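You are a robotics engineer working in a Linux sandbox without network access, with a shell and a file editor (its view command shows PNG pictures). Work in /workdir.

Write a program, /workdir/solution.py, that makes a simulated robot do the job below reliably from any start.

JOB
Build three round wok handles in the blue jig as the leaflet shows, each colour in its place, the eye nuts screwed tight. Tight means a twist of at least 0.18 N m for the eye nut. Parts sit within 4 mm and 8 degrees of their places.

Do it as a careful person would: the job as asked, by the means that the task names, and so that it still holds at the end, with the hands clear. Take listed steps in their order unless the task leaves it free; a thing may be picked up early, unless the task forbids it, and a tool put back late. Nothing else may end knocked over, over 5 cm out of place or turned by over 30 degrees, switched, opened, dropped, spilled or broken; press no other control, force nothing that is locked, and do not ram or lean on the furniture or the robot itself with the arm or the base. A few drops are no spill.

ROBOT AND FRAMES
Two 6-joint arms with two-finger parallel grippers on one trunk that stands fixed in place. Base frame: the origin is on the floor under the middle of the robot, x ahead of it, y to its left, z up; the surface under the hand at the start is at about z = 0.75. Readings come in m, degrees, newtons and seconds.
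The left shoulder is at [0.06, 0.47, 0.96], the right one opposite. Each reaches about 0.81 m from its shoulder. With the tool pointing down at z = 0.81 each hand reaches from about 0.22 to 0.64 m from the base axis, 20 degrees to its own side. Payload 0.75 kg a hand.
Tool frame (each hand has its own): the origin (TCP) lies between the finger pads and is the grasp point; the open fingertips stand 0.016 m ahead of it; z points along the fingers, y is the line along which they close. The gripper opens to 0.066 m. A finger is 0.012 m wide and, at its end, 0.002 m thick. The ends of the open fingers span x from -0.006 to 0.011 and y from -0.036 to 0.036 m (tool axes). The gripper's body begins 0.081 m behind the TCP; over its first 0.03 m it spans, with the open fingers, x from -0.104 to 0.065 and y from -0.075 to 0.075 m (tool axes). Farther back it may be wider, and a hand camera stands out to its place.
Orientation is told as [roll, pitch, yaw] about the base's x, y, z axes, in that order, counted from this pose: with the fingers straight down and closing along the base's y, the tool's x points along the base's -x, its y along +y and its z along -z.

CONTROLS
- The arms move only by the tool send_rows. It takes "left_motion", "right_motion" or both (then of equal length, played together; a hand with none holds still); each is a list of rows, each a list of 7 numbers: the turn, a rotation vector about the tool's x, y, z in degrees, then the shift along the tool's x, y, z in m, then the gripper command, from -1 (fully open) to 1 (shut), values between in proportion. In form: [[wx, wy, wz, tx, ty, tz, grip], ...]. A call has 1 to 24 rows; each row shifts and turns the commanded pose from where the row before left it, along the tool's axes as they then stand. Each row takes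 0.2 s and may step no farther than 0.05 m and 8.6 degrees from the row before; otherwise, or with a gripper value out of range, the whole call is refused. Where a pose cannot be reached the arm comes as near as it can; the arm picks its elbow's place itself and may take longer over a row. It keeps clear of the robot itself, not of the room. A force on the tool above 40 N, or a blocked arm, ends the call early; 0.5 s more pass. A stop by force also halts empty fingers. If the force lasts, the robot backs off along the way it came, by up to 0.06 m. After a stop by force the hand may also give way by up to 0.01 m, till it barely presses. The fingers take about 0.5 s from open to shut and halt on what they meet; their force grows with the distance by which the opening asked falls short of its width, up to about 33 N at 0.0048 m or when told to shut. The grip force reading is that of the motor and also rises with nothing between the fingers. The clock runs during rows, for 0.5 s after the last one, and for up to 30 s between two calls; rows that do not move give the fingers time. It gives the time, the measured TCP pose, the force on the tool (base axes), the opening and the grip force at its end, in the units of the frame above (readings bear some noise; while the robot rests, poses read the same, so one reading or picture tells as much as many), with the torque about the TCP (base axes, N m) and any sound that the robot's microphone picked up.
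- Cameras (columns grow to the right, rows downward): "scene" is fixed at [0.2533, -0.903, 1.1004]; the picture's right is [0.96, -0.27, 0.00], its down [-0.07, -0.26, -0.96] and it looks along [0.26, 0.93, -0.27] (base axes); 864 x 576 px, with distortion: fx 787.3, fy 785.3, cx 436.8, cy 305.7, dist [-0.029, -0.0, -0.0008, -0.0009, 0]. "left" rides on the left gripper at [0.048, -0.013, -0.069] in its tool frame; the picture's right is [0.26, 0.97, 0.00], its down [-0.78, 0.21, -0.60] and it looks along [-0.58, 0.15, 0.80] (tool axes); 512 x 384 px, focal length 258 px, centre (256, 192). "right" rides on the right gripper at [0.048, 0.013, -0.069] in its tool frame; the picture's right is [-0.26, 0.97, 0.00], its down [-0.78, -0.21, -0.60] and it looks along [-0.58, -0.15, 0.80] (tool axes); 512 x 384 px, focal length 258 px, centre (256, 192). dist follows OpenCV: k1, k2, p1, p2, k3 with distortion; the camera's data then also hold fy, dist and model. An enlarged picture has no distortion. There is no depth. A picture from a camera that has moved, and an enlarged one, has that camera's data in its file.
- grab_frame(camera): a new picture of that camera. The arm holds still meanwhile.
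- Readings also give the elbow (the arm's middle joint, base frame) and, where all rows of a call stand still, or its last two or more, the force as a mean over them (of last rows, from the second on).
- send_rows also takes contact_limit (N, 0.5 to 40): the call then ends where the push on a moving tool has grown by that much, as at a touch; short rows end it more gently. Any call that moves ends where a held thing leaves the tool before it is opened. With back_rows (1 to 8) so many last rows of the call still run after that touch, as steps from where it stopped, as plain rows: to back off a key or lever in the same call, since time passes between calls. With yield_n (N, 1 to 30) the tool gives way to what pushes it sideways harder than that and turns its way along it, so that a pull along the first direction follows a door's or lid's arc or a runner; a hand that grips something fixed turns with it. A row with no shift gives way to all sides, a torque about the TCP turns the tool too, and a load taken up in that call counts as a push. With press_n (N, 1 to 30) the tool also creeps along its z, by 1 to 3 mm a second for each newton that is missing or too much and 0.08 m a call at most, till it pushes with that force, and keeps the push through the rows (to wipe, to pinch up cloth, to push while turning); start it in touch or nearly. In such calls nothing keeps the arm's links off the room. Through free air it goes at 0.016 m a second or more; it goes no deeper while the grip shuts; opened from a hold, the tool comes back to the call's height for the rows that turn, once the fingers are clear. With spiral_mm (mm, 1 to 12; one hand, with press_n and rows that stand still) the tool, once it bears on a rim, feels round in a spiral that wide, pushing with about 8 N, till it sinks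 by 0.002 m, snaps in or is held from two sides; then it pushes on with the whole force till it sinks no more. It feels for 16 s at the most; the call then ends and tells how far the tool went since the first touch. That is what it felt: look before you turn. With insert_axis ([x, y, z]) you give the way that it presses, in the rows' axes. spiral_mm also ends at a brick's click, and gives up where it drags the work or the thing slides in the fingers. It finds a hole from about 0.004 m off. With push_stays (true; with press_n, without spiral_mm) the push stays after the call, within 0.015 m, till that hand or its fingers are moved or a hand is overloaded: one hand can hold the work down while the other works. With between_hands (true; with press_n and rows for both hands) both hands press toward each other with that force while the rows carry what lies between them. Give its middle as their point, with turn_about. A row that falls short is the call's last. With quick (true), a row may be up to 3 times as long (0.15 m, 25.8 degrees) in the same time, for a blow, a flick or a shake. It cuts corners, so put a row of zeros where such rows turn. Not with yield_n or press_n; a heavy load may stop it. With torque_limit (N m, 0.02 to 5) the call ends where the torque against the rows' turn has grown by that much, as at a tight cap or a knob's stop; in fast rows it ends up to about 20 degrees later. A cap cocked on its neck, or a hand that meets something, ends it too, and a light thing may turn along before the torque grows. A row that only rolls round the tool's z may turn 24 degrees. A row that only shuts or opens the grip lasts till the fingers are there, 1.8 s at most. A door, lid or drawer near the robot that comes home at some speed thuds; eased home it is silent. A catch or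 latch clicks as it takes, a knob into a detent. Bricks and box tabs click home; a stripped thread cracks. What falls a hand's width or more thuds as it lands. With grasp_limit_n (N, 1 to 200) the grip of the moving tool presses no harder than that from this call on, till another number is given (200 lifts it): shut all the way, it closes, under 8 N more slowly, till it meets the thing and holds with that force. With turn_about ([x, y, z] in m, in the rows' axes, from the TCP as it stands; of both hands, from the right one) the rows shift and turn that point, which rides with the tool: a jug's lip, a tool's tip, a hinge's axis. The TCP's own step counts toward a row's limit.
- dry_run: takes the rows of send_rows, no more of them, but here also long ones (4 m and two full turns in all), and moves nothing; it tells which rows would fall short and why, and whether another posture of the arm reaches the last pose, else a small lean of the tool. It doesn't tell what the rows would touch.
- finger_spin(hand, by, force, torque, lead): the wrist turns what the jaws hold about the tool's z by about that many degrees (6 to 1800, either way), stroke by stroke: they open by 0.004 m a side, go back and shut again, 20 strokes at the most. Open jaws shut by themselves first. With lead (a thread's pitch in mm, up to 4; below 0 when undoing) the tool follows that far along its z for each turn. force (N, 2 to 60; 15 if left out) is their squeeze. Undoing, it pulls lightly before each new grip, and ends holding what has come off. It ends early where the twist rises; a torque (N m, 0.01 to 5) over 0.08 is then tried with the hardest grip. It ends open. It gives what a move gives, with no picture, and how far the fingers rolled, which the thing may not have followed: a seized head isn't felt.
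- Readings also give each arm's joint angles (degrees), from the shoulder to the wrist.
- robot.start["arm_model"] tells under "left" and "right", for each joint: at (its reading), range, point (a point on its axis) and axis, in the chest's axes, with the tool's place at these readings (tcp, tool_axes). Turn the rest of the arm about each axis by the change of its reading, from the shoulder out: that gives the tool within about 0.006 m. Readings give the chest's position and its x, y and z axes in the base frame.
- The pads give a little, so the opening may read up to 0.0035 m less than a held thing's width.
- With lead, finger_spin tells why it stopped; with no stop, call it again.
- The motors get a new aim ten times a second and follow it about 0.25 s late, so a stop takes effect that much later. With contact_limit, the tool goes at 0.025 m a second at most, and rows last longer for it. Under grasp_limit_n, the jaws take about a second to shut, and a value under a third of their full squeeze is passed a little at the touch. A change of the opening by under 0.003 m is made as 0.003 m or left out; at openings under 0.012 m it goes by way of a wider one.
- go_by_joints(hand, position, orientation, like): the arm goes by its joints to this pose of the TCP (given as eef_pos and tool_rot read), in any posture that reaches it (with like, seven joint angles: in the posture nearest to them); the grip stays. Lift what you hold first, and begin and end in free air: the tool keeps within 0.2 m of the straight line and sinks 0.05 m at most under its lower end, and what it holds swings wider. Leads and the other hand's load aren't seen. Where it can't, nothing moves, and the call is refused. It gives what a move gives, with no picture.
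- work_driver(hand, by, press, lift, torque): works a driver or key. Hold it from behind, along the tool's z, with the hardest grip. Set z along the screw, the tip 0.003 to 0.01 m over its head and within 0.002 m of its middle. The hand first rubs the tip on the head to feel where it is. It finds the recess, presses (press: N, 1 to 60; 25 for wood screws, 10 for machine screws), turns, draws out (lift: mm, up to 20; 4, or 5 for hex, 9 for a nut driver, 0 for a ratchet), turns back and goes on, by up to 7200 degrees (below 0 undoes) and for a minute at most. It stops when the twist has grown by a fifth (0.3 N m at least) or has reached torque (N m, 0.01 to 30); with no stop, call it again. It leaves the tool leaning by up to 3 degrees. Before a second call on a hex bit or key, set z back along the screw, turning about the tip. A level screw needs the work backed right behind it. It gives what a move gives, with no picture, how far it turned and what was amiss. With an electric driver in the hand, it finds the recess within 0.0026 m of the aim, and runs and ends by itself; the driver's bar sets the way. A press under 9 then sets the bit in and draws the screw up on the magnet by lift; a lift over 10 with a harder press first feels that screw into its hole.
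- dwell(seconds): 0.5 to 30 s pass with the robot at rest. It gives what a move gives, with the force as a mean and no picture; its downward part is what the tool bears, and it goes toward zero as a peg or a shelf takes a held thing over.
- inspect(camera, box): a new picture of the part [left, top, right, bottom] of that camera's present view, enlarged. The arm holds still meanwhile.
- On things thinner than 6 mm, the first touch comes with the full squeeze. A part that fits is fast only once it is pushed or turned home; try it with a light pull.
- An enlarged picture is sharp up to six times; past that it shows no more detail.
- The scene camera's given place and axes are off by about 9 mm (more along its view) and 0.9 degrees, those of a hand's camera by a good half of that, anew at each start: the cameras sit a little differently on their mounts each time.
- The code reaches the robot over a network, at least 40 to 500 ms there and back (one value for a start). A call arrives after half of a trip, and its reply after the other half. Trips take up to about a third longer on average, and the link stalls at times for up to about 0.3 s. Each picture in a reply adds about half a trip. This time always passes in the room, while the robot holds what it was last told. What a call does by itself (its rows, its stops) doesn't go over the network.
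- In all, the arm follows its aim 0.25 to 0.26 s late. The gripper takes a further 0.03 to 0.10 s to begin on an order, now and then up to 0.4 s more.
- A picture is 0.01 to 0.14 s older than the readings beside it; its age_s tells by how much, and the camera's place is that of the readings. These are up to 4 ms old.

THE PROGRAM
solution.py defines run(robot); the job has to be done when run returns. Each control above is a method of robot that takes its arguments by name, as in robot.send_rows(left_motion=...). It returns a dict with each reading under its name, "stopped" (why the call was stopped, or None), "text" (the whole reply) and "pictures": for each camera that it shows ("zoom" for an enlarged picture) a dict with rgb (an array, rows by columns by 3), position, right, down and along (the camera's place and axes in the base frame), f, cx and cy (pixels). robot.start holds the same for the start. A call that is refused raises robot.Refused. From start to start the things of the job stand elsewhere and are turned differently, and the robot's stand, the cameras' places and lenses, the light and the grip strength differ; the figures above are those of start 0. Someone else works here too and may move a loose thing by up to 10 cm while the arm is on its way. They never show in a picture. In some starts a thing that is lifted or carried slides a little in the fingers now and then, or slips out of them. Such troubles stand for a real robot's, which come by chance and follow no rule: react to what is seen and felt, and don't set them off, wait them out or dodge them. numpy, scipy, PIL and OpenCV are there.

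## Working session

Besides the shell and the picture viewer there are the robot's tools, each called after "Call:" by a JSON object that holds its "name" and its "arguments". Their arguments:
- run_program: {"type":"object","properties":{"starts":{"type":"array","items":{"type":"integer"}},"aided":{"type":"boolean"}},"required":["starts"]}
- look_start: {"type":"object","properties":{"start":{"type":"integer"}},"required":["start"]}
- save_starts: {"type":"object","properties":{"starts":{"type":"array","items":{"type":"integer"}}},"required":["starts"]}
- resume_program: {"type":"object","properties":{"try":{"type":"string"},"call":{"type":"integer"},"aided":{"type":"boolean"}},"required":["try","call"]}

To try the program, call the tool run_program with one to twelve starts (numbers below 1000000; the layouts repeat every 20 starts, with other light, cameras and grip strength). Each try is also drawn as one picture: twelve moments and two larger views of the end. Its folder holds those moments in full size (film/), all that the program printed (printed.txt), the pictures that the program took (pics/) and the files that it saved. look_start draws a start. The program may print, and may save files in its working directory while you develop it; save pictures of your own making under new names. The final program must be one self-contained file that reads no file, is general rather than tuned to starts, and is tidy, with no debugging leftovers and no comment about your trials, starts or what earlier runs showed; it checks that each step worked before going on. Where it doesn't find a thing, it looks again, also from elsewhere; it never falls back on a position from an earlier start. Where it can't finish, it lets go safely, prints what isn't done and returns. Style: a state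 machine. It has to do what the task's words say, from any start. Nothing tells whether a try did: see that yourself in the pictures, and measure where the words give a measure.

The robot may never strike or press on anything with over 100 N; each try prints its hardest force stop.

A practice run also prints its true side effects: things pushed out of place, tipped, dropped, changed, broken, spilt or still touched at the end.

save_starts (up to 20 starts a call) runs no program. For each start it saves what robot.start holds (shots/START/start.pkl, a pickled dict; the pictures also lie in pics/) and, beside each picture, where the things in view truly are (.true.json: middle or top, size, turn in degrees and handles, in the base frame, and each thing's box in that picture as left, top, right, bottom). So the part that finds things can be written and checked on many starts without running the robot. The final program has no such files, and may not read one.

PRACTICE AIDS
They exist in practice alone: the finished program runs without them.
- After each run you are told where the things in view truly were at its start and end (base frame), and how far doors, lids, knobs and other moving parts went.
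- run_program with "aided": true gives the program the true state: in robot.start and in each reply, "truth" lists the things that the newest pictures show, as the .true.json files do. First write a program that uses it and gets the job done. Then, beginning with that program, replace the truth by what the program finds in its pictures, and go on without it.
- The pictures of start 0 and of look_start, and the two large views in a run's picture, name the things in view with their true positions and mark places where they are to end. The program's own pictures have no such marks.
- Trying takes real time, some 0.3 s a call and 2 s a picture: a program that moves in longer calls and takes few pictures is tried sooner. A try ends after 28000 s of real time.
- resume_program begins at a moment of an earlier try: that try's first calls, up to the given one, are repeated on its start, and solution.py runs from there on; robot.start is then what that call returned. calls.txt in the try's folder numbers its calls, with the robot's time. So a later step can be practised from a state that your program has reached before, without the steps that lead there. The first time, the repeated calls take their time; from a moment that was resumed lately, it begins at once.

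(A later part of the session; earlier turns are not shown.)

```bash
cd /workdir && cat src/a_geo.py src/b_shapes.py src/c_view.py
```

```text
"""Builds three round wok handles in the blue jig, as the leaflet shows."""
from collections import namedtuple
from itertools import combinations, product

import cv2
import numpy as np
from scipy.optimize import least_squares
from scipy.spatial import ConvexHull
from scipy.spatial.transform import Rotation

MM = 1e-3
DEG = np.pi / 180
TABLE = 0.75
UP = np.array([0.0, 0.0, 1.0])
FINGERS_DOWN = np.diag([-1.0, 1.0, -1.0])


# ---------------------------------------------------------------- geometry

def turn(vector):
    return cv2.Rodrigues(np.asarray(vector, float))[0]


def turn_vector(matrix):
    return Rotation.from_matrix(matrix).as_rotvec()


def frame(place=(0, 0, 0), axes=None):
    pose = np.eye(4)
    pose[:3, 3] = place
    if axes is not None:
        pose[:3, :3] = axes
    return pose


def frame_from_columns(place, columns):
    return frame(place, Rotation.from_matrix(np.transpose(columns)).as_matrix())


def inverse(pose):
    return frame(-pose[:3, :3].T @ pose[:3, 3], pose[:3, :3].T)


def nudge(six):
    return frame(six[:3], turn(six[3:6]))


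def moved(pose, shift):
    return frame(shift) @ pose


def apply(pose, points):
    return np.asarray(points) @ pose[:3, :3].T + pose[:3, 3]


def unit(vectors):
    return vectors / np.maximum(np.linalg.norm(vectors, axis=-1, keepdims=True), 1e-12)


def difference(start, end):
    """Shift and turn, in base axes, that lead from one pose to the other."""
    return np.r_[end[:3, 3] - start[:3, 3], turn_vector(end[:3, :3] @ start[:3, :3].T)]


def alike(first, second, shift, angle):
    step = abs(difference(first, second))
    return step[:3].max() < shift and step[3:].max() < angle


def between(start, end, share):
    step = difference(start, end) * share
    return frame(start[:3, 3] + step[:3], turn(step[3:]) @ start[:3, :3])


def steps_needed(start, end, shift, angle):
    step = difference(start, end)
    return max(1, int(np.ceil(max(np.linalg.norm(step[:3]) / shift, np.linalg.norm(step[3:]) / angle))))


def heading(angle):
    return np.array([np.cos(angle), np.sin(angle), 0.0])


def yaw_of(pose):
    return np.arctan2(pose[1, 0], pose[0, 0])


def hand_axes(azimuth, lean):
    """Fingers down, leaning toward the azimuth, and closing along a level line."""
    return turn(UP * azimuth) @ turn([0, -lean, 0]) @ FINGERS_DOWN


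def wrapped(angle, period=2 * np.pi):
    return (angle + period / 2) % period - period / 2


def jaw_heading(pose):
    """The level direction of the plane between the jaws."""
    return np.arctan2(-pose[0, 1], pose[1, 1])


def roll_into_plane(pose, yaw):
    """The roll, from a little back to most of a half turn on, that lines the jaws up with an upright plane."""
    along_x, along_y, _ = heading(yaw + np.pi / 2) @ pose[:3, :3]
    return wrapped(np.arctan2(-along_x, along_y) - 60 * DEG, np.pi) + 60 * DEG


def level_distance(a, b):
    return np.linalg.norm(np.asarray(a)[..., :2] - np.asarray(b)[..., :2], axis=-1)


# ---------------------------------------------------------------- shapes
# A shape gives the edges that an eye at a given place sees, as points and tangents. Sizes are written in mm.

SIGHT_STEPS = np.r_[0.3, 0.6, 1, 1.5, 2:12, 12:70:2.5] * MM


def line(start, end, spacing):
    count = max(1, int(round(np.linalg.norm(end - start) / spacing)))
    shares = (np.arange(count)[:, None] + 0.5) / count
    return start + shares * (end - start), np.tile(unit(end - start), (count, 1))


def circle(radius, centre, spacing):
    a = np.linspace(0, 2 * np.pi, max(8, int(2 * np.pi * radius / spacing)), endpoint=False)
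    return centre + radius * np.c_[np.cos(a), np.sin(a), 0 * a], np.c_[-np.sin(a), np.cos(a), 0 * a]


def corners(half_x, half_y, centre):
    return centre + np.array([(-1, -1, 0), (1, -1, 0), (1, 1, 0), (-1, 1, 0)]) * (half_x, half_y, 0)


def rectangle(half_x, half_y, centre, spacing):
    points = corners(half_x, half_y, centre)
    return [line(a, b, spacing) for a, b in zip(points, np.roll(points, 1, 0))]


def box(half_x, half_y, height, spacing):
    uprights = [line(foot, foot + UP * height, spacing) for foot in corners(half_x, half_y, 0)]
    return rectangle(half_x, half_y, 0, spacing) + rectangle(half_x, half_y, UP * height, spacing) + uprights


class Shape:
    def edges(self, eye, spacing):
        raise NotImplementedError

    def contains(self, points):
        return np.zeros(points.shape[:-1], bool)

    def hides(self, points, eye):
        return self.contains(points[:, None] + SIGHT_STEPS[:, None] * unit(eye - points)[:, None]).any(1)

    def outline(self, eye, spacing):
        points, tangents = map(np.vstack, zip(*self.edges(eye, spacing)))
        seen = ~self.hides(points, eye)
        return points[seen], tangents[seen]


class Turned(Shape):
    """A round body: its profile as (radius, height) from the foot up, and the circles that show as edges.

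    The bulk is a profile that holds the whole body. The body looks the same after each turn by its period."""
    period = 0

    def __init__(self, profile, circles, bulk=None):
        self.profile, self.circles, bulk = (np.array(v, float).reshape(-1, 2) * MM for v in (profile, circles, bulk or profile))
        self.radius, self.height = np.vstack([bulk, self.circles]).max(0)
        self.middle_height = min(self.height, 0.06) / 2
        levels = np.vstack([bulk] + [line(a, b, 8 * MM)[0] for a, b in zip(bulk, bulk[1:])])
        self.skin = np.vstack([circle(radius, UP * height, 8 * MM)[0] for radius, height in levels])

    def contains(self, points):
        heights = self.profile[:, 1] + np.arange(len(self.profile)) * 1e-8
        radii = np.interp(points[..., 2], heights, self.profile[:, 0], left=0, right=0)
        return np.hypot(points[..., 0], points[..., 1]) < radii - 0.06 * MM

    def edges(self, eye, spacing):
        found = [circle(radius, UP * height, spacing) for radius, height in self.circles]
        for (r0, z0), (r1, z1) in zip(self.profile, self.profile[1:]):
            if z1 - z0 < 1.2 * MM:
                continue
            cosine = (r0 + (r1 - r0) / (z1 - z0) * (eye[2] - z0)) / max(np.hypot(*eye[:2]), 1e-9)
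            for side in (-1, 1) if abs(cosine) < 1 else ():
                out = heading(np.arctan2(eye[1], eye[0]) + side * np.arccos(cosine))
                found.append(line(out * r0 + UP * z0, out * r1 + UP * z1, spacing))
        return found


class SocketRod(Turned):
    """A square foot, a collar and a long shank."""
    period, half_foot, chamfer, foot = np.pi / 2, 7.67 * MM, 2 * MM, 22 * MM

    def __init__(self):
        super().__init__([(11, 22), (11, 35), (3, 35), (3, 158.8), (1.8, 160)], [(11, 22), (11, 35), (3, 158.8)],
                         [(11.3, 0), (11.3, 35), (3, 35), (3, 160)])

    def contains(self, points):
        half = np.array([self.half_foot, self.half_foot, self.foot / 2])
        return super().contains(points) | (abs(points - UP * half[2]) < half - 0.06 * MM).all(-1)

    def edges(self, eye, spacing):
        foot = box(self.half_foot, self.half_foot, self.foot - self.chamfer, spacing)
        return super().edges(eye, spacing) + [(points + UP * self.chamfer, tangents) for points, tangents in foot]


class EyeNut(Turned):
    """A collar with a ring on top; the ring lies in the x-z plane."""
    period, ring, tube, eye_height = np.pi, 12 * MM, 2.5 * MM, 25.5 * MM

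    def __init__(self):
        collar = [(9, 0), (9, 10.7), (8.2, 13.5)]
        super().__init__(collar, collar, [(9, 0), (9, 12), (14.5, 21), (14.5, 30), (7, 40)])

    def contains(self, points):
        off_ring = np.hypot(np.hypot(points[..., 0], points[..., 2] - self.eye_height) - self.ring, points[..., 1])
        return super().contains(points) | (off_ring < self.tube - 0.15 * MM)

    def edges(self, eye, spacing):
        points, tangents = (v[:, [0, 2, 1]] for v in circle(self.ring, 0, spacing))
        points = points + UP * self.eye_height
        across = unit(np.cross(tangents, eye - points)) * self.tube
        return super().edges(eye, spacing) + [(points + across, tangents), (points - across, tangents)]


class Mouth(Shape):
    """The rim of one of the jig's pockets."""
    half = 8.4 * MM

    def edges(self, eye, spacing):
        return rectangle(self.half, self.half, 0, spacing)


class JigBlock(Shape):
    half_x, half_y, height, floor, pitch = np.array([32, 125, 25.7, 6, 85]) * MM
    dot, dot_radius = np.array([-20, 113, 25.7]) * MM, 6 * MM

    def hull(self):
        return np.vstack([corners(self.half_x, self.half_y, UP * z) for z in (0, self.height)])

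    def mouth(self, place):
        return np.array([0, (1 - place) * self.pitch, self.height])

    def skin(self):
        across, along = np.meshgrid(np.linspace(-1, 1, 7) * self.half_x, np.linspace(-1, 1, 29) * (self.half_y + 0.02))
        return np.vstack([np.c_[across.ravel(), along.ravel(), np.full(across.size, z)] for z in (self.height / 2, self.height)])

    def contains(self, points):
        return (abs(points) < np.array([self.half_x, self.half_y, self.height]) - 0.1 * MM).all(-1)

    def edges(self, eye, spacing):
        found = box(self.half_x, self.half_y, self.height, 2 * spacing) + [circle(self.dot_radius, self.dot, spacing)]
        for place in range(3):
            found += rectangle(Mouth.half, Mouth.half, self.mouth(place), spacing)
        return found


class Fingers(Shape):
    """Both fingers, in the tool's frame."""
    SHARP = [[(8.3, 0, 15.7), (-1.5, 0, 15.7)], [(-1.5, 0, 15.7), (-15.7, 4, -25)], [(8.3, 2.2, 15.7), (15.6, 17.7, -20)]]
    BULK = [[(8.3, 0, 15.7), (-1.5, 0, 15.7), (8.3, 2.2, 15.7), (-27, 5, -55), (23, 5, -55), (23, 34, -55), (-27, 34, -55)],
            [(25, 3, -30), (25, 26, -30), (28, 3, -42), (28, 34, -42), (15, 3, -60), (15, 34, -60)]]

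    def __init__(self, width):
        self.width = width

    def both(self, groups):
        return [(np.array(g) * MM + (0, self.width / 2, 0)) * (1, side, 1) for g in groups for side in (-1, 1)]

    def edges(self, eye, spacing):
        return [line(a + 0.07 * (b - a), b - 0.07 * (b - a), np.linalg.norm(b - a) / 16) for a, b in self.both(self.SHARP)]


JIG, MOUTH, ROD, NUT = JigBlock(), Mouth(), SocketRod(), EyeNut()
TIP = Turned([(3, -45), (3, -1.2), (1.8, 0)], [(3, -12.2), (1.8, 0)])
GUARD = Turned([(20, 0), (20, 2.2), (15.7, 2.2), (15.7, 11.5)], [(20, 0), (20, 2.2), (15.7, 2.2), (15.7, 11.5), (4.8, 12)])
LONG = Turned([(13.9, 0), (15.2, 15.5), (15.7, 31), (15.2, 46.5), (13.9, 62)], [(13.9, 0), (13.9, 62), (4.8, 62)])
BAND = Turned([(15.2, 0), (15.7, 0.5), (15.7, 11.5)], [(15.7, 0.5), (15.7, 11.5), (4.8, 12)])
END = Turned([(14.75, 0), (15.7, 10), (15.45, 17), (14.6, 23), (13.1, 27), (10.3, 30)], [(14.75, 0), (10.3, 30), (4.8, 30)])
CROWN = Turned([(r, z - 39) for r, z in END.profile / MM] + [(3, -9), (3, -1.2), (1.8, 0)], [(10.3, -9), (4.8, -9), (1.8, 0)])


# ---------------------------------------------------------------- pictures

class View:
    """A picture of a hand's camera, with the arm's joint angles and opening at that moment."""

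    def __init__(self, picture, arm, joints, width):
        self.arm, self.joints, self.width = arm, joints, width
        self.focal, self.centre = picture["f"], np.array([picture["cx"], picture["cy"]]) - 0.5
        self.rgb = np.asarray(picture["rgb"])
        logs = np.log(self.rgb.astype(np.float32) + 25)
        tones = np.dstack([logs.mean(2), 1.5 * (logs[..., 0] - logs[..., 1]), 1.5 * (logs[..., 1] - logs[..., 2])])
        tones = cv2.GaussianBlur(tones, (0, 0), 0.9)
        self.slopes = [cv2.Sobel(tones, -1, 1, 0, scale=1 / 8), cv2.Sobel(tones, -1, 0, 1, scale=1 / 8)]
        self.free = np.ones(self.rgb.shape[:2], np.uint8)
        self.maps, self.camera = None, arm.camera(joints)

    def project(self, points):
        """Pixels of points that are given in the camera's frame."""
        return self.focal * points[..., :2] / np.maximum(points[..., 2:], 2 * MM) + self.centre

    def pixels(self, points):
        return self.project(apply(inverse(self.camera), points))

    def on_level(self, pixels, height):
        camera = self.camera
        rays = np.c_[(pixels - self.centre) / self.focal, np.ones(len(pixels))] @ camera[:3, :3].T
        return camera[:3, 3] + rays * (height - camera[2, 3]) / np.minimum(rays[:, 2:], -1e-3)

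    def patch(self, points, margin=0):
        """Mask of the hull of points that are given in the camera's frame."""
        hull = cv2.convexHull(np.clip(self.project(points), -2e4, 2e4).round().astype(np.int32))
        mask = cv2.fillConvexPoly(np.zeros_like(self.free), hull, 1)
        return cv2.polylines(mask, [hull], True, 1, 2 * margin + 1)

    def leave_out(self, points, margin=2):
        """Disregards the part of the picture that the hull of these points covers."""
        self.free = self.free & (1 - self.patch(apply(inverse(self.camera), points), margin + int(self.focal / 150)))

    def leave_out_fingers(self, tool, width):
        for points in Fingers(width).both(Fingers.BULK):
            self.leave_out(apply(tool, points))

    def shows(self, pixels):
        rows, columns = self.free.shape
        inside = ((pixels > 3) & (pixels < (columns - 4, rows - 4))).all(-1)
        whole = pixels[inside].round().astype(int)
        inside[inside] = self.free[whole[:, 1], whole[:, 0]] > 0
        return inside

    def slope_along(self, pixels, directions):
        """How fast brightness and colour change at these pixels along these directions."""
        u, v = pixels[..., 0].astype(np.float32), pixels[..., 1].astype(np.float32)
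        return sum(cv2.remap(self.slopes[k], u, v, cv2.INTER_LINEAR) * directions[..., k, None] for k in (0, 1))

    def edge_maps(self):
        """For each of eight directions, how clearly an edge across it lies near each pixel (0 to 255)."""
        if self.maps is None:
            self.maps = []
            for cosine, sine, _ in map(heading, np.arange(8) * np.pi / 8):
                across = np.linalg.norm(self.slopes[0] * cosine + self.slopes[1] * sine, axis=2)
                along = np.linalg.norm(self.slopes[1] * cosine - self.slopes[0] * sine, axis=2)
                clear = np.maximum(across - along, 0)
                clear = cv2.dilate(np.uint8(255 * clear / (clear + 0.02)), np.ones((3, 3)))
                self.maps.append(cv2.GaussianBlur(clear, (0, 0), 1))
            self.maps = np.array(self.maps)
        return self.maps

    def colour_at(self, points):
        pixels = self.pixels(points)
        whole = pixels[self.shows(pixels)].round().astype(int)
        return np.median(self.rgb[whole[:, 1], whole[:, 0]], axis=0) + 5.0 if len(whole) else np.full(3, np.nan)

    def blue(self):
        """Mask of what has the jig's colour, judged against the table."""
        logs = np.log(cv2.GaussianBlur(self.rgb, (0, 0), 1.2).astype(np.float32) + 8)
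        coolness = logs[..., 2] - logs[..., 0]
        return (coolness > np.percentile(coolness[self.free > 0], 20) + 0.53).astype(np.uint8) * self.free


Sight = namedtuple("Sight", "view shape pose")
Fit = namedtuple("Fit", "values support spread")


def contour(sight, apart=4):
    """The shape's visible edge points, with their pixels and their normals in the picture."""
    view, shape, pose = sight
    spacing = apart * max(np.linalg.norm(pose[:3, 3]), 0.05) / view.focal
    points, tangents = shape.outline(inverse(pose)[:3, 3], spacing)
    ahead = apply(pose, points)
    pixels = view.project(ahead)
    shown = view.shows(pixels) & (ahead[:, 2] > 0.02)
    along = unit(view.project(apply(pose, points + 0.1 * MM * tangents)) - pixels)[shown]
    return points[shown], pixels[shown], np.c_[along[:, 1], -along[:, 0]]


def direction_bins(normals):
    return (np.arctan2(normals[..., 1], normals[..., 0]) * 8 / np.pi).round().astype(int) % 8


def best_shift(sight, reach):
    """The shift across the line of sight, of up to reach m, that lays the shape best on the picture's edges."""
    view, _, pose = sight
    points, pixels, normals = contour(sight)
    if len(points) < 4:
        return np.zeros(3)
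    metres = np.median(apply(pose, points)[:, 2]) / view.focal
    span = int(reach / metres) + 1
    maps = np.pad(np.where(view.free, view.edge_maps(), np.uint8(40)), ((0, 0), (span, span), (span, span)), constant_values=40)
    votes = np.zeros((2 * span + 1, 2 * span + 1), np.float32)
    for (u, v), direction in zip(pixels.round().astype(int), direction_bins(normals)):
        votes += maps[direction, v:v + 2 * span + 1, u:u + 2 * span + 1]
    offsets = np.arange(-span, span + 1) ** 2 / span ** 2
    return np.r_[np.subtract(cv2.minMaxLoc(votes * (1 - 0.12 * (offsets + offsets[:, None])))[3], span) * metres, 0]


def nearest_edges(view, pixels, normals, reach):
    """How far along each normal the best edge lies, and how clear that edge is (0 to 1)."""
    offsets = np.arange(-np.ceil(2.5 * reach) - 1, np.ceil(2.5 * reach) + 1.1, 0.5)
    probes = pixels[:, None] + offsets[:, None] * normals[:, None]
    beside = 1.3 * np.c_[-normals[:, 1], normals[:, 0]][:, None]
    strength = np.linalg.norm(sum(view.slope_along(probes + k * beside, normals[:, None]) for k in (-1, 0, 1)), axis=2) / 3
    peak = np.zeros(strength.shape, bool)
    peak[:, 1:-1] = (strength[:, 1:-1] >= strength[:, :-2]) & (strength[:, 1:-1] > strength[:, 2:])
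    merit = peak * strength ** 2.5 / (strength ** 2 + 0.02 ** 2) * np.exp(-0.5 * (offsets / reach) ** 2)
    rows, best = np.arange(len(pixels)), np.clip(merit.argmax(1), 1, len(offsets) - 2)
    before, top, after = (strength[rows, best + k] for k in (-1, 0, 1))
    fine = np.clip(0.5 * (before - after) / np.minimum(before - 2 * top + after, -1e-9), -0.5, 0.5)
    return offsets[best] + 0.5 * fine, peak[rows, best] * top ** 2 / (top ** 2 + 0.015 ** 2)


def fit_edges(model, doubt, start=None, reaches=(6, 4, 3, 2, 1.5, 1.2, 1, 1)):
    """Finds the values for which the sights that model(values) gives lie on the pictures' edges.

    The values are expected to be zero, give or take their doubt. The result tells for each sight
    which share of its outline the picture bears out (not a number where it is out of view)."""
    doubt = np.array(doubt, float)
    scaled = np.zeros(len(doubt)) if start is None else start / doubt
    for reach in reaches:
        sights = model(scaled * doubt)
        marks = [contour(sight) for sight in sights]
        used = [k for k, mark in enumerate(marks) if len(mark[0]) > 3]
        if not used:
            return Fit(scaled * doubt, np.full(len(sights), np.nan), doubt)
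        offsets, clarity = map(np.concatenate, zip(*[nearest_edges(sights[k].view, *marks[k][1:], reach) for k in used]))

        def drift(values):
            now = model(values * doubt)
            return np.concatenate([((now[k].view.project(apply(now[k].pose, marks[k][0])) - marks[k][1]) * marks[k][2]).sum(1)
                                   for k in used])

        slopes = np.stack([drift(scaled + 1e-3 * axis) * 1e3 for axis in np.eye(len(doubt))], 1)
        step = np.zeros(len(doubt))
        for _ in range(4):
            weights = clarity / (1 + ((slopes @ step - offsets) / (0.6 * reach)) ** 2) / (2 * reach) ** 2
            normal = slopes.T @ (weights[:, None] * slopes) + np.eye(len(doubt))
            step = np.linalg.solve(normal, slopes.T @ (weights * offsets) - scaled)
        scaled = scaled + step
    borne_out = clarity * np.exp(-0.5 * ((slopes @ step - offsets) / 0.8) ** 2)
    support = np.full(len(sights), np.nan)
    support[used] = [part.mean() for part in np.split(borne_out, np.cumsum([len(marks[k][0]) for k in used])[:-1])]
    return Fit(scaled * doubt, support, np.sqrt(np.diag(np.linalg.inv(normal))) * doubt)


def sighting(view, shape, guess, reach, tilt=0.3 * DEG, spin=1e-5, depth=2 * MM):
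    """The pose of a shape that one picture shows within reach of the guess, and its support."""
    to_camera = inverse(view.camera)
    pose = moved(to_camera @ guess, best_shift(Sight(view, shape, to_camera @ guess), reach))
    fit = fit_edges(lambda values: [Sight(view, shape, moved(pose, values[:3]) @ frame(axes=turn(values[3:])))],
                    [2 * MM, 2 * MM, depth, tilt, tilt, spin], reaches=(5, 4, 3, 2, 1.5, 1.2, 1))
    pose = moved(pose, fit.values[:3]) @ frame(axes=turn(fit.values[3:]))
    return view.camera @ pose, np.nan_to_num(fit.support[0])
```

```bash
cd /workdir && cat src/d_arm.py src/e_calib.py
```

```text
# ---------------------------------------------------------------- arms

class Trouble(Exception):
    """A step did not work out."""


class Arm:
    """One arm with its hand's camera. Poses are true ones: the readings, corrected by the calibration."""
    JOINTS = [0, 1, 3, 4, 5, 6]
    LEAD = np.array([0.06, 0.95, 0.18, 0.08, 0.08, 0.08]) * DEG
    LEAST_PLAY = np.array([6, 2, 6, 6, 6, 6]) * DEG
    WEIGHTS = np.array([1, 1, 1, 0.2, 0.2, 0.2])
    OPENING, EASY_STRETCH, FULL_STRETCH, TRUNK_RADIUS, WRIST = 0.066, 0.568, 0.596, 0.19, (0, 0, -0.2)

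    def __init__(self, robot, side):
        self.robot, self.side = robot, side
        model, chest = robot.start["arm_model"][side], np.array(robot.start["chest position"])
        self.rest = np.radians(model["at"])[self.JOINTS]
        self.limits = np.radians(model["range"])[self.JOINTS]
        self.axes = unit(np.array(model["axis"])[self.JOINTS])
        self.pivots = np.array(model["point"])[self.JOINTS] + chest
        self.rest_pose = frame_from_columns(np.array(model["tcp"]) + chest, model["tool_axes"])
        self.shoulder = self.pivots[1]
        self.told_mount = inverse(self.rest_pose) @ self.told_camera(robot.start["pictures"][side])
        self.mount, self.offsets = self.told_mount, np.zeros(6)
        picture = robot.start["pictures"][side]
        self.focal, self.centre, self.size = picture["f"], (picture["cx"], picture["cy"]), np.shape(picture["rgb"])[1::-1]
        self.lead, self.grip = np.zeros(6), -1.0
        self.note(robot.start)

    @staticmethod
    def told_camera(picture):
        return frame_from_columns(picture["position"], [picture["right"], picture["down"], picture["along"]])

    def chain(self, joints, with_slopes=False):
        """The tool's pose at these joint angles and, if asked for, how it moves with each of them."""
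        pose, axes, pivots = np.eye(4), [], []
        for axis, pivot, angle in zip(self.axes, self.pivots, joints - self.rest):
            axes.append(pose[:3, :3] @ axis)
            pivots.append(apply(pose, pivot))
            swing = turn(axis * angle)
            pose = pose @ frame(pivot - swing @ pivot, swing)
        pose = pose @ self.rest_pose
        if not with_slopes:
            return pose
        return pose, np.vstack([np.cross(axes, pose[:3, 3] - np.array(pivots)).T, np.transpose(axes)])

    def solve(self, goal, joints, rounds=25, damping=1e-6):
        for _ in range(rounds):
            pose, slopes = self.chain(joints, True)
            slopes = slopes * self.WEIGHTS[:, None]
            step = np.linalg.solve(slopes.T @ slopes + damping * np.eye(6), slopes.T @ (difference(pose, goal) * self.WEIGHTS))
            joints = joints + step * min(1, 0.3 / max(abs(step).max(), 1e-9))
            if abs(step).max() < 1e-5:
                break
        return joints

    def note(self, reply):
        told = frame(reply[self.side + "_eef_pos"],
                     Rotation.from_euler("xyz", reply[self.side + "_tool_rot"], degrees=True).as_matrix() @ FINGERS_DOWN)
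        self.joints = self.solve(told, np.radians(reply[self.side + "_joint angles"])[self.JOINTS], 1, 0.015)
        self.width = reply[self.side + "_gripper_width"]
        self.reply = reply

    @property
    def pose(self):
        return self.chain(self.joints + self.offsets)

    def camera(self, joints):
        return self.chain(joints + self.offsets) @ self.mount

    def bearing(self, point):
        return np.arctan2(point[1] - self.shoulder[1], point[0] - self.shoulder[0])

    def stretch(self, pose):
        """Distance from the shoulder to the wrist when the tool has this pose."""
        return np.linalg.norm(apply(pose, self.WRIST) - self.shoulder)

    def posture(self, pose):
        """Joint angles for a pose, with the elbow up and the wrist bent down."""
        swing = wrapped(self.bearing(pose[:3, 3]) - self.bearing(self.rest_pose[:3, 3])) * self.axes[0][2]
        return self.solve(pose, np.array([self.rest[0] + swing, 0.5, 1.2, 0, 1.0, 0]), 40)

    def can_take(self, pose, bend=14 * DEG, stretch=FULL_STRETCH):
        if self.stretch(pose) > stretch or np.hypot(*apply(pose, self.WRIST)[:2]) < self.TRUNK_RADIUS:
            return False
        joints = self.posture(pose)
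        play = np.minimum(joints - self.offsets - self.limits[:, 0], self.limits[:, 1] + self.offsets - joints)
        return (abs(difference(self.chain(joints), pose)).max() < 1e-3 and joints[4] > bend and abs(joints[3]) < 80 * DEG
                and (play > self.LEAST_PLAY).all())

    def can_pass(self, poses):
        """Whether the arm can go through these closely spaced poses without straightening its wrist or winding it up."""
        joints = self.joints + self.offsets
        least_bend = min(4 * DEG, joints[4] - DEG)
        for pose in poses:
            joints = self.solve(pose, joints, 4)
            if joints[4] < least_bend or (joints < self.limits[:, 0] - 0.1).any() or (joints > self.limits[:, 1] + 0.1).any():
                return False
        return True

    def rows(self, start, end):
        count = steps_needed(start, end, 0.048, 8.3 * DEG)
        poses = [between(start, end, k / count) for k in range(count + 1)]
        steps = [inverse(a) @ b for a, b in zip(poses, poses[1:])]
        return [[*np.degrees(turn_vector(s[:3, :3])).tolist(), *s[:3, 3].tolist(), self.grip] for s in steps]

    def send(self, rows, **options):
        for first in range(0, len(rows), 24):
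            self.note(self.robot.send_rows(**{self.side + "_motion": rows[first:first + 24]}, **options))
            if self.reply["stopped"]:
                break
        return self.reply["stopped"]

    def follow(self, path, **options):
        """Plays a list of joint angles, and tells why it was stopped, if it was.

        Friction lets a joint follow only when its command leads it. So a lead is added in the
        direction of travel, and taken off at the end lest the joint creep on."""
        at, lead, commands = self.joints, self.lead, [self.joints + self.lead]
        for joints in path:
            moving = abs(joints - at) > 0.08 * self.LEAD
            at, lead = np.where(moving, joints, at), np.where(moving, np.sign(joints - at) * self.LEAD, lead)
            commands.append(at + lead)
        poses = [self.chain(joints) for joints in commands + [at + lead, at]]
        stopped = self.send([row for a, b in zip(poses, poses[1:]) for row in self.rows(a, b)], **options)
        self.lead = lead if stopped else np.zeros(6)
        return stopped

    def go(self, *goals, pace=0.04, **options):
        """Moves in straight lines through the goals, easing in and out, by at most so many m a row."""
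        path, pose, joints = [], self.pose, self.joints + self.offsets
        for goal in goals:
            count = steps_needed(pose, goal, pace / 1.5, 5 * DEG) + 2
            for share in np.arange(1, count + 1) / count:
                joints = self.solve(between(pose, goal, share ** 2 * (3 - 2 * share)), joints)
                path.append(joints - self.offsets)
            pose = goal
        return self.follow(path, **options)

    def dipped(self, depth):
        """The joint angles with the tool that much lower by a turn of the shoulder alone."""
        slopes = self.chain(self.joints + self.offsets, True)[1]
        return self.joints - np.eye(6)[1] * depth / slopes[2, 1]

    def dip(self, depth, **options):
        """Lowers the tool by the shoulder alone: the other joints stay stuck, so it does not wander."""
        count = int(abs(depth) / (1.5 * MM)) + 2
        return self.follow([self.dipped(depth * (k + 1) / count) for k in range(count)], **options)

    def sink(self, height, push=12 * MM):
        """Dips to that height and tells whether it got there before the command led by so much."""
        excess = 0
        while (wanted := self.pose[2, 3] - height) > 1.5 * MM:
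            if excess > push:
                self.lead = self.dipped(excess) - self.joints
                return False
            self.dip(wanted)
            excess += max(self.pose[2, 3] - height, 0)
        return True

    def settle(self, goal, across, along, load=np.eye(4), tries=5):
        """Corrects the place of the tool, or of its load, till it is that near the goal, level and in height."""
        for attempt in range(tries):
            miss = difference(self.pose @ load, goal)
            if np.hypot(*miss[:2]) < across and abs(miss[2]) < along and (attempt or abs(miss[3:]).max() < DEG):
                break
            self.go(goal @ inverse(load))

    def roll(self, angle, **options):
        """Turns the tool about its own axis by the last joint alone."""
        count = int(abs(angle) / (22 * DEG)) + 1
        return self.send([[0, 0, angle / DEG / count, 0, 0, 0, self.grip]] * count, **options)

    def rolled(self, pose):
        """How far the tool is turned about its own axis from that pose: from a quarter turn back to three forward."""
        return wrapped(yaw_of(inverse(pose) @ self.pose) - np.pi / 2) + np.pi / 2

    def twist(self):
        """The torque that the tool exerts about its own axis."""
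        return -self.pose[:3, 2] @ self.reply[self.side + "_moment"]

    def unwind(self):
        self.follow([self.joints * (1, 1, 1, 1, 1, 0)])

    def relax(self):
        """Takes the command back to where the arm is, so that it no longer pushes."""
        self.follow([])

    def shut(self):
        self.grip = 1.0
        self.send([[0, 0, 0, 0, 0, 0, self.grip]] * 3)

    def set_jaws(self, width, **options):
        grip, self.grip = self.grip, float(np.clip(1 - 2 * width / self.OPENING, -1, 1))
        if grip != self.grip:
            self.send([[0, 0, 0, 0, 0, 0, self.grip]] * 2, **options)

    def look(self, point=None, zoom=1):
        """A picture of this hand's camera, enlarged around a point if one is given."""
        if point is None:
            picture = self.robot.grab_frame(camera=self.side)["pictures"][self.side]
        else:
            ahead = apply(inverse(self.camera(self.joints)), point)
            half = np.divide(self.size, 2 * zoom)
            middle = np.clip(self.focal * ahead[:2] / ahead[2] + self.centre, half, self.size - half)
            picture = self.robot.inspect(camera=self.side, box=np.r_[middle - half, middle + half].round(1).tolist())["pictures"]["zoom"]
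        joints = self.solve(self.told_camera(picture) @ inverse(self.told_mount), self.joints, 2, 1e-4)
        view = View(picture, self, joints, self.width)
        view.leave_out_fingers(self.chain(joints + self.offsets), self.width)
        return view

    def viewing(self, point, axes, distance, above_centre=0.0):
        """The tool's pose, with these axes, from which the camera sees the point that far away."""
        sight = axes @ self.mount[:3, :3] @ (0, -np.sin(above_centre), np.cos(above_centre))
        return frame(point - sight * distance - axes @ self.mount[:3, 3], axes)


# ---------------------------------------------------------------- calibration

MOUNT_DOUBT = np.array([5 * MM] * 3 + [0.4 * DEG] * 3)
OFFSET_DOUBT = np.array([1.5, 1.5, 1.5, 3, 3, 3]) * DEG


def find_mount(arm, views):
    """Sets where the camera truly sits on the hand from its pictures of the fingers, and tells whether that worked."""
    def model(values):
        return [Sight(view, Fingers(view.width), inverse(arm.told_mount @ nudge(values))) for view in views]

    for view in views:
        view.free[:] = 1
    starts = [np.r_[np.array([u, v, 0]) * 5 * MM, 0, 0, 0] for u in (0, -1, 1) for v in (0, -1, 1)]
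    best = max((fit_edges(model, MOUNT_DOUBT, start, (14, 10, 8, 6, 4, 3, 2, 1.5, 1, 1)) for start in starts),
               key=lambda fit: np.nanmean(fit.support))
    arm.mount = arm.told_mount @ nudge(best.values)
    say('  mount', best.values[:3] * 1e3, best.values[3:] / DEG, best.support)
    return np.nanmean(best.support) > 0.6


def jig_in_view(view, guess):
    """The jig's pose in the camera's frame and its support, starting from a rough pose in the base frame."""
    margin, tries = 52, []
    votes = cv2.resize(np.float32(2.0 * view.blue() - view.free), None, fx=0.5, fy=0.5, interpolation=cv2.INTER_AREA)
    for roll in np.arange(-9, 10, 3) * DEG:
        pose = inverse(view.camera) @ guess
        pose = frame(pose[:3, 3], turn(unit(pose[:3, 3]) * roll) @ pose[:3, :3])
        hull = cv2.convexHull(((view.project(apply(pose, JIG.hull())) + margin) / 2).round().astype(np.int32))
        canvas = cv2.fillConvexPoly(np.zeros(np.add(votes.shape, margin), np.float32), hull, 1.0)
        _, overlap, _, spot = cv2.minMaxLoc(cv2.matchTemplate(canvas, votes, cv2.TM_CCORR))
        shift = (margin - 2 * np.array(spot)) * pose[2, 3] / view.focal
        tries.append((overlap, moved(pose, (*shift, 0))))
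    rough, best = max(tries, key=lambda entry: entry[0])[1], (None, 0)
    for slide in np.array([0, -10, 10, -20, 20]) * MM:
        fit = fit_edges(lambda values: [Sight(view, JIG, rough @ nudge(values))], [10 * MM] * 3 + [3 * DEG] * 3,
                        np.eye(6)[1] * slide, (8, 6, 5, 4, 3, 2, 1.5, 1, 1))
        if fit.support[0] > best[1]:
            best = rough @ nudge(fit.values), fit.support[0]
        if best[1] > 0.8:
            break
    return best


def find_jig(views):
    """A rough pose of the jig, its y axis toward the yellow dot, or None."""
    found = []
    for view in views:
        count, labels, stats, _ = cv2.connectedComponentsWithStats(cv2.morphologyEx(view.blue(), cv2.MORPH_CLOSE, np.ones((5, 5))))
        for label in np.flatnonzero(stats[1:, cv2.CC_STAT_AREA] > 1500) + 1:
            points = view.on_level(np.argwhere(labels == label)[::5, ::-1], TABLE + JIG.height / 2)[:, :2]
            variances, directions = np.linalg.eigh(np.cov(points.T))
            if abs(np.sqrt(3 * variances[1]) - JIG.half_y) > 0.025 or variances[0] > 0.03 ** 2:
                continue
            for along in (directions[:, 1], -directions[:, 1]):
                guess = frame((*points.mean(0), TABLE), turn(UP * np.arctan2(-along[0], along[1])))
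                pose, support = jig_in_view(view, guess)
                if support > 0.6:
                    pose = view.camera @ pose
                    red, _, blue = view.colour_at(apply(pose, circle(2 * MM, JIG.dot, MM)[0]))
                    if red > 1.3 * blue:
                        found.append((support, frame((*pose[:2, 3], TABLE), turn(UP * np.arctan2(-pose[0, 1], pose[1, 1])))))
    return max(found, key=lambda entry: entry[0])[1] if found else None


def calibrate(arms, views, rough_jig):
    """Sets each arm's joint offsets from its views of the jig, and returns the jig's pose."""
    def adopt(values):
        for k, arm in enumerate(arms):
            arm.offsets = values[4 + 6 * k:][:6]
        for view in views:
            view.camera = view.arm.camera(view.joints)
        return moved(rough_jig, values[:3]) @ frame(axes=turn(UP * values[3]))

    def misses(scaled):
        jig = adopt(scaled * doubt)
        gaps = [view.pixels(apply(jig, points)) - pixels for view, points, pixels in sighted]
        return np.r_[np.vstack(gaps).ravel() / 2, scaled]

    doubt = np.r_[0.03, 0.03, 0.3 * MM, 5 * DEG, np.tile(OFFSET_DOUBT, len(arms))]
    values = np.zeros(len(doubt))
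    for _ in range(2):
        jig, sighted = adopt(values), []
        for view in views:
            if view.shows(view.pixels(apply(jig, JIG.hull()))).sum() >= 4:
                pose, support = jig_in_view(view, jig)
                if support > 0.65:
                    sighted.append((view, *contour(Sight(view, JIG, pose), 20)[:2]))
        if min(sum(entry[0].arm is arm for entry in sighted) for arm in arms) < 3:
            return None
        values = least_squares(misses, values / doubt, loss="soft_l1", max_nfev=20).x * doubt
        say('  calib', [sum(entry[0].arm is arm for entry in sighted) for arm in arms], values[:3] * 1e3, values[3:] / DEG, 'rms', np.sqrt(np.mean(misses(values / doubt) ** 2)) * 2)
    return adopt(values)
```

```bash
cd /workdir && cat src/f_room.py src/g_find.py
```

```text
# ---------------------------------------------------------------- the parts, and the room between them

# seat: height of the foot in a finished handle; tips: height of the fingertips in a grip; reach: how far the
# fingertips pass the axis; opening: of the jaws before a grip; girth: what they hold; leeway: of the aim at the
# entry; leans: of the hand (from, best, to, at need); plain: the least support that makes a sighting plain; colours: by
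# place in the jig, from the yellow dot on; repose: how it lies on its side, if it can.
Kind = namedtuple("Kind", "name shape seat tips reach opening girth leeway leans plain colours repose")
# slope: of the axis; height: of the foot's middle; waist: where along the axis it is taken; girth: what the jaws
# hold there; reversible: whether its two ends are alike.
Repose = namedtuple("Repose", "slope height waist girth reversible")
# pose: of the tool, in the part's frame.
Grip = namedtuple("Grip", "pose opening girth")


def part_kind(name, shape, sizes, leans, plain, colours, repose):
    repose = repose and Repose(repose[0] * DEG, *np.array(repose[1:]) * MM, shape in (LONG, BAND))
    return Kind(name, shape, *np.array(sizes) * MM, np.array(leans) * DEG, plain, colours, repose)


RODS = part_kind("socket rod", ROD, (0, 88, 8, 24, 6, 0.8), (14, 24, 46, 54), 0.47, ("steel",) * 3, (-3.7, 13.2, 58, 6))
GUARDS = part_kind("flame guard", GUARD, (35, 4.5, 3, 43, 31.4, 1), (10, 22, 46, 54), 0.48, ("steel",) * 3, None)
LONGS = part_kind("long grip", LONG, (47, 26, 7, 45, 31.4, 1), (10, 22, 54, 66), 0.42, ("beech", "green", "black"), (0, 15.7, 33, 31.4))
BANDS = part_kind("grip band", BAND, (109, 2.5, 3, 43, 31.4, 1), (10, 22, 46, 54), 0.46, ("red", "white", "yellow"), (0, 15.7, 9, 31.4))
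ENDS = part_kind("grip end", END, (121, 4.5, 5, 45, 31.4, 1), (10, 22, 46, 54), 0.38, ("green", "black", "beech"), (-2, 16, 14, 31.4))
NUTS = part_kind("eye nut", NUT, (151, 18.5, 6.4, 30, 5, 0.8), (8, 10, 28, 28), 0.37, ("chrome",) * 3, (-14, 11.3, 25.5, 29))
LEAFLET = [RODS, GUARDS, LONGS, BANDS, ENDS, NUTS]
RACK_FLOOR, STAND_OFF = 4 * MM, 50 * MM
# The room, counted from the jig, that belongs to the job on its right.
NEXT_WORKPLACE = np.array(list(product(np.arange(-0.08, 0.19, 0.015), np.arange(-0.65, -0.49, 0.015), (0.015, 0.035))))


class Part:
    """A part as last seen; it has no pose while it is missing. Its place is the jig's pocket that it is in or over, if any."""

    def __init__(self, kind, colour):
        self.kind, self.colour, self.pose, self.place = kind, colour, None, None

    def __str__(self):
        return "%s %s" % (self.colour, self.kind.name)

    @property
    def foot(self):
        return self.pose[:3, 3]

    @property
    def yaw(self):
        return yaw_of(self.pose)

    @property
    def middle(self):
        return middle_of(self.kind.shape, self.pose)

    def skin(self):
        return apply(self.pose, self.kind.shape.skin)


def middle_of(shape, pose):
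    return apply(pose, UP * shape.middle_height)


def is_fallen(pose):
    return pose[2, 2] < 0.7


def upright(foot, yaw):
    return frame(foot, turn(UP * yaw))


def lying(kind, spot, azimuth):
    """The pose of a part that lies on its side with its middle over the spot and its top toward the azimuth."""
    axes = turn(UP * (azimuth + np.pi / 2)) @ turn((np.pi / 2 - kind.repose.slope, 0, 0))
    return frame(spot + UP * kind.repose.height - axes[:, 2] * (1, 1, 0) * kind.shape.middle_height, axes)


def pinch(point, floor, reach, azimuth, lean):
    """The tool's pose that has the fingertips that far past a point, or above it if they would get below the floor."""
    axes = hand_axes(azimuth, lean)
    height = max(point[2], floor + 4.9 * MM * abs(np.sin(lean)) + reach * np.cos(lean))
    return frame((*point[:2], height) - axes @ (3.4 * MM, 0, 15.7 * MM - reach), axes)


def grip_pose(kind, foot, azimuth, lean):
    """The tool's pose for a grip on an upright part."""
    return pinch(foot, foot[2] + kind.tips, kind.reach, azimuth, lean)


def held_in_cramped_room(kind):
    """The kind with the grip for where room is short: across a nut's ring, or else higher up and with the jaws less wide."""
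    if kind is NUTS:
        return kind._replace(opening=kind.repose.girth + 14 * MM, girth=kind.repose.girth)
    return kind._replace(tips=max(kind.tips, 0.45 * kind.shape.height), opening=kind.opening - 5 * MM)


def backed_off(pose, distance):
    return pose @ frame((0, 0, -distance))


class Hand:
    """The room that a hand and its load take up, as convex lumps in the tool's frame."""
    RAIL, HOUSING, WRIST = [(-19, 22), (-75, 75), (-100, -67)], [(-104, -20), (-24, 24), (-136, -100)], [(-34, 32), (-32, 32), (-230, -95)]

    def __init__(self, arm, width, load=None):
        camera = [(15, 66), arm.told_mount[1, 3] / MM + np.array([-19, 19]), (-100, -62)]
        body = [np.array(list(product(*spans))) * MM for spans in (self.RAIL, self.HOUSING, self.WRIST, camera)]
        loads = [] if load is None else [load]
        self.lumps, self.aloft = body + Fingers(width).both(Fingers.BULK), np.vstack(body + loads)
        self.faces = [np.unique(ConvexHull(lump).equations.round(6), axis=0) for lump in self.lumps + loads]

    def skin(self, pose):
        return apply(pose, np.vstack([(lump[:, None] + lump).reshape(-1, 3) / 2 for lump in self.lumps]))

    def clearance(self, pose, obstacles):
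        near = apply(inverse(pose), obstacles[np.linalg.norm(obstacles - pose[:3, 3], axis=1) < 0.26])
        gaps = [(near @ faces[:, :3].T + faces[:, 3]).max(1).min(initial=1) for faces in self.faces]
        return min(gaps + [apply(pose, self.aloft)[:, 2].min() - TABLE])


def descent(arm, hand, pose, obstacles, wanted, step):
    """How much of the wanted way straight down is free for the hand, and leaves its wrist bent enough to back off."""
    depth = 0
    while depth + step < wanted and hand.clearance(moved(pose, -UP * (depth + step)), obstacles) > 9 * MM:
        depth += step
    while depth > 0 and not arm.can_take(backed_off(moved(pose, -UP * depth), STAND_OFF), 7 * DEG):
        depth = max(0, depth - 15 * MM)
    return depth


def strain(arm, hand, poses, obstacles):
    """How awkward these poses are for an arm; infinite if it cannot take them or they touch something."""
    stretch, twist = max(arm.stretch(pose) for pose in poses), wrapped(jaw_heading(poses[0]) - arm.bearing(poses[0][:3, 3]))
    if stretch > arm.FULL_STRETCH or abs(twist) > 125 * DEG:
        return np.inf
    gap = min(hand.clearance(pose, obstacles) for pose in poses)
    if gap < MM or not all(arm.can_take(pose) for pose in (poses[0], poses[-1])):
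        return np.inf
    excesses = 3.5 - gap / (4 * MM), 6 - gap / (0.5 * MM), (stretch - 0.55) / 0.012, (stretch - 0.582) / 0.003, abs(twist) / (50 * DEG)
    return sum(max(0, excess) ** 2 for excess in excesses)


def raised(arm, pose, height, back=0.0):
    """The pose at that height or above, drawn back toward the shoulder as far as asked and as the reach needs."""
    inward = -heading(arm.bearing(pose[:3, 3]))
    pose = moved(pose, UP * max(0, height - pose[2, 3]) + inward * back)
    return moved(pose, inward * 1.2 * max(0, arm.stretch(pose) - 0.57))


def passing(way):
    for a, b in zip(way, way[1:]):
        for share in np.linspace(0, 1, steps_needed(a, b, 12 * MM, 5 * DEG) + 1):
            yield between(a, b, share)


def route(arm, hand, goal, obstacles, margin=22 * MM):
    """Poses that lead the hand to the goal with the most room, up to the margin, and by the shortest such way."""
    start = arm.pose
    ways = [[start, raised(arm, start, height, back), raised(arm, goal, height, ahead), goal]
            for height in np.arange(0.8, 1.11, 0.05) for back in (0, 0.1) for ahead in (0, 0.1)]
    ways.sort(key=lambda way: sum(np.linalg.norm(a[:3, 3] - b[:3, 3]) for a, b in zip(way, way[1:])))
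    ends = [(pose[:3, 3], hand.clearance(pose, obstacles) - 2 * MM) for pose in (start, goal)]

    def lack(pose):
        wanted = min([margin] + [gap + 0.2 * np.linalg.norm(pose[:3, 3] - point) for point, gap in ends])
        return wanted - hand.clearance(pose, obstacles)

    best = (np.inf, None)
    for way in ways if arm.stretch(goal) < arm.FULL_STRETCH + 4 * MM else ():
        worst, poses = 0, []
        for pose in passing(way):
            worst, poses = max(worst, lack(pose)), poses + [pose]
            if worst >= best[0]:
                break
        if worst < best[0] and all(arm.can_take(pose, 8 * DEG) for pose in way[1:-1]) and arm.can_pass(poses):
            best = worst, way
        if best[0] == 0:
            break
    if best[0] > margin:
        raise Trouble("there is no free way for the %s hand" % arm.side)
    return [b for a, b in zip(best[1], best[1][1:]) if b is goal or abs(difference(a, b)).max() > 2 * MM]


# ---------------------------------------------------------------- finding the parts

TILE, GRID = 40 * MM, 2.5 * MM
# How much lighter, redder and bluer than the table the top of a part looks.
TINTS = {"steel": (0.25, -0.14, 0.28), "chrome": (0, 0, 0), "white": (0.55, -0.14, 0.28), "black": (-0.65, -0.1, 0.28),
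         "red": (-0.42, 1.2, 0.33), "yellow": (-0.06, 0, -1.2), "green": (-0.36, -0.85, -0.03), "beech": (0.18, 0.05, -0.17)}


def best_views(views, point, count):
    """The nearest views that have the point well in sight; none if it is only seen from afar."""
    def distance(view):
        return np.linalg.norm(view.camera[:3, 3] - point)

    around = point + np.vstack([corners(15 * MM, 15 * MM, UP * 15 * MM), np.zeros(3)])
    showing = sorted((view for view in views if view.shows(view.pixels(around)).all()), key=distance)
    return showing[:count] if showing and distance(showing[0]) < 0.52 else []


def votes(views, shape, pose, shifts):
    """How well the views agree that the shape has this pose, for each of these shifts of it."""
    scores = []
    for view in views:
        to_camera = inverse(view.camera)
        points, _, normals = contour(Sight(view, shape, to_camera @ pose), 5)
        pixels = view.project(apply(to_camera, apply(pose, points) + shifts[:, None]))
        u, v = np.clip(pixels.round().astype(int), 0, np.subtract(view.free.shape[::-1], 1)).T
        if len(points) > 7:
            scores.append(view.edge_maps()[direction_bins(normals)[:, None], v, u].mean(0) / 255)
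    return np.sum(scores, axis=0) / (len(scores) + 0.5) if scores else np.zeros(len(shifts))


def standing_stances(kind):
    """The poses in which a part may stand at the origin."""
    return [upright(UP * RACK_FLOOR * (kind is RODS), yaw) for yaw in (np.arange(0, np.pi, np.pi / 6) if kind is NUTS else [0])]


def lying_stances(kind):
    """The poses in which a part may lie at the origin."""
    azimuths = np.arange(0, np.pi if kind.repose.reversible else 2 * np.pi, 5 * MM / max(kind.shape.height / 2, 0.02))
    return [lying(kind, np.zeros(3), azimuth) for azimuth in azimuths]


def likely_poses(views, shape, stances, tiles):
    """The poses that the pictures' edges suggest for a shape that rests in one of these stances, the best first."""
    steps = np.arange(-TILE / 2, TILE / 2, GRID) + GRID / 2
    shifts, found = np.array(list(product(steps, steps, [0]))), []
    for tile in tiles:
        near = best_views(views, tile, 4)
        scores = np.array([votes(near, shape, moved(stance, tile), shifts) for stance in stances])
        stance, shift = np.unravel_index(scores.argmax(), scores.shape)
        if scores.max() > 0.4:
            found.append((scores.max(), moved(stances[stance], tile + shifts[shift])))
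    poses = [pose for _, pose in sorted(found, key=lambda entry: -entry[0])]
    return [pose for k, pose in enumerate(poses) if all(level_distance(pose[:3, 3], p[:3, 3]) > 0.02 for p in poses[:k])][:20]


def shifted_on_table(shape, pose, step):
    """The pose with the shape's middle shifted by a step's first three values, and turned about the upright by the last."""
    middle = middle_of(shape, pose)
    return upright(middle + step[:3], step[3]) @ moved(pose, -middle)


def resting(view, shape, guess, reach, by_size=False):
    """The step from the guess to where one picture shows a resting shape, and the support for that.

    Its distance is told by the table's height or, in a close picture, by its size."""
    tilt, spin = (5 * DEG, 1e-5) if is_fallen(guess) else (0.3 * DEG, 10 * DEG if shape is NUT else 1e-5)
    expected, eye = middle_of(shape, guess), view.camera[:3, 3]
    found = [sighting(view, shape, moved(guess, unit(expected - eye) * depth * MM), reach, tilt, spin, (10 if by_size else 2) * MM)
             for depth in ((0, -8, 8, -16, 16) if by_size else (0,))]
    pose, support = max(found, key=lambda entry: entry[1])
    middle, leeway = middle_of(shape, pose), 6 * MM * by_size
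    height = np.clip(middle[2], expected[2] - leeway, expected[2] + leeway)
    return np.r_[eye + (middle - eye) * (height - eye[2]) / (middle - eye)[2] - expected, difference(guess, pose)[5]], support


def spun_sighting(view, shape, guess, reach, spins):
    """The best sighting of a shape that may be turned about its axis by about one of these angles; the first is the likeliest."""
    found = [sighting(view, shape, guess @ upright((0, 0, 0), spin * DEG), reach, 2 * DEG, 4 * DEG if shape.period else 1e-5)
             for spin in spins]
    return max(found, key=lambda entry: entry[1] + 0.03 * (entry is found[0]))


def colour_mismatch(view, part, pose):
    """Near 0 if the picture shows the part's colour at this pose, and 1 or more if it shows another."""
    shape, middle = part.kind.shape, middle_of(part.kind.shape, pose)
    if is_fallen(pose):
        own = view.colour_at(circle(5 * MM, middle + UP * shape.radius, 2 * MM)[0])
    else:
        own = view.colour_at(apply(pose, circle(8.5 * MM, UP * shape.height, 2 * MM)[0]))
    around = view.colour_at(np.vstack([circle(radius, (*middle[:2], TABLE), 5 * MM)[0] for radius in (0.03, 0.045, 0.06)]))
    red, green, blue = np.log(own / around)
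    tint = np.array(TINTS[part.colour])
    mismatch = np.linalg.norm(tint - ((red + green + blue) / 3, red - green, blue - green)) / (0.2 + 0.3 * np.linalg.norm(tint))
    return 0 if shape is ROD or shape is NUT and is_fallen(pose) or np.isnan(mismatch) else mismatch


def examine(views, shape, guess):
    """The pose and support that these views together give to a shape that rests near the guess."""
    steps, supports = zip(*[resting(view, shape, guess, 3 * MM) for view in views])
    step = np.average(steps, axis=0, weights=np.square(supports) + 1e-9)
    return shifted_on_table(shape, guess, step), np.sum(supports) / (len(views) + 0.3)


def find_parts(views, parts, tiles, fallen_too):
    """Gives a pose to each of the parts that has none yet and that the views show on these tiles of the table."""
    options = []
    for kind in LEAFLET:
        missing, guesses = [part for part in parts if part.kind is kind and part.pose is None], []
        if missing:
            guesses += likely_poses(views, kind.shape, standing_stances(kind), tiles)
        if missing and fallen_too and kind.repose:
            guesses += likely_poses(views, kind.shape, lying_stances(kind), tiles)
        for guess in guesses:
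            if near := best_views(views, guess[:3, 3], 5):
                pose, support = examine(near, kind.shape, guess)
                options += [(support - 0.1 * np.median([colour_mismatch(view, part, pose) for view in near]) ** 2, part, pose)
                            for part in missing]
    for merit, part, pose in sorted(options, key=lambda option: -option[0]):
        taken = [other.middle for other in parts if other.pose is not None]
        free = all(level_distance(middle, middle_of(part.kind.shape, pose)) > 0.025 for middle in taken)
        if merit > part.kind.plain and part.pose is None and free:
            part.pose = pose
            say('  found', part, part.middle * 1e3, 'FALLEN' * int(is_fallen(pose)), '%.0f %.2f' % (part.yaw / DEG, merit))


def in_fingers(view, shape, guess):
    """The pose in the tool's frame of a held shape, which may have slid or swung from the guess, and its support."""
    mount, pads = view.arm.mount, np.array([3, 0, 8]) * MM
    doubt = [3 * MM, 0.5 * MM, 3 * MM, 1 * DEG, 2.5 * DEG, 1 * DEG, 2 * DEG if shape is NUT else 1e-5]

    def sight(pose):
        return Sight(view, shape, inverse(mount) @ pose)

    def shifted(pose):
        return moved(pose, mount[:3, :3] @ best_shift(sight(pose), 5 * MM) * (1, 0, 1))

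    def promise(pose):
        _, pixels, normals = contour(sight(pose))
        u, v = pixels.round().astype(int).T
        return np.sum(view.edge_maps()[direction_bins(normals), v, u] / 255 - 0.25)

    def fitted(start):
        """The fitted pose, its support, and its evidence: that grows with the length of outline that is borne out."""
        def pose(values):
            return nudge(values) @ start @ frame(axes=turn(UP * values[6]))

        fit = fit_edges(lambda values: [sight(pose(values))], doubt, reaches=(5, 4, 3, 2, 1.5, 1.2, 1))
        support = np.nan_to_num(fit.support[0])
        return pose(fit.values), support, (support - 0.15) * len(contour(sight(pose(fit.values)))[0])

    pose, support, evidence = fitted(shifted(guess))
    if support < 0.65:
        slides = np.arange(0, shape.height - apply(inverse(guess), pads)[2] + 6 * MM, 6 * MM)
        slid = [shifted(frame(pads, turn((0, swing * DEG, 0))) @ moved(guess @ frame(-UP * slide), -pads))
                for slide in slides for swing in (0, 10, -10, 20, -20, 32, -32)]
        deeper = [shifted(moved(guess, mount[:3, 2] * (depth, 0, depth))) for depth in (-5 * MM, 5 * MM)]
        other = max(map(fitted, sorted(slid, key=promise)[-4:] + deeper), key=lambda entry: entry[2])
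        if other[1] > support + 0.15 and other[2] > 1.25 * evidence:
            return other[:2]
    return pose, support
```

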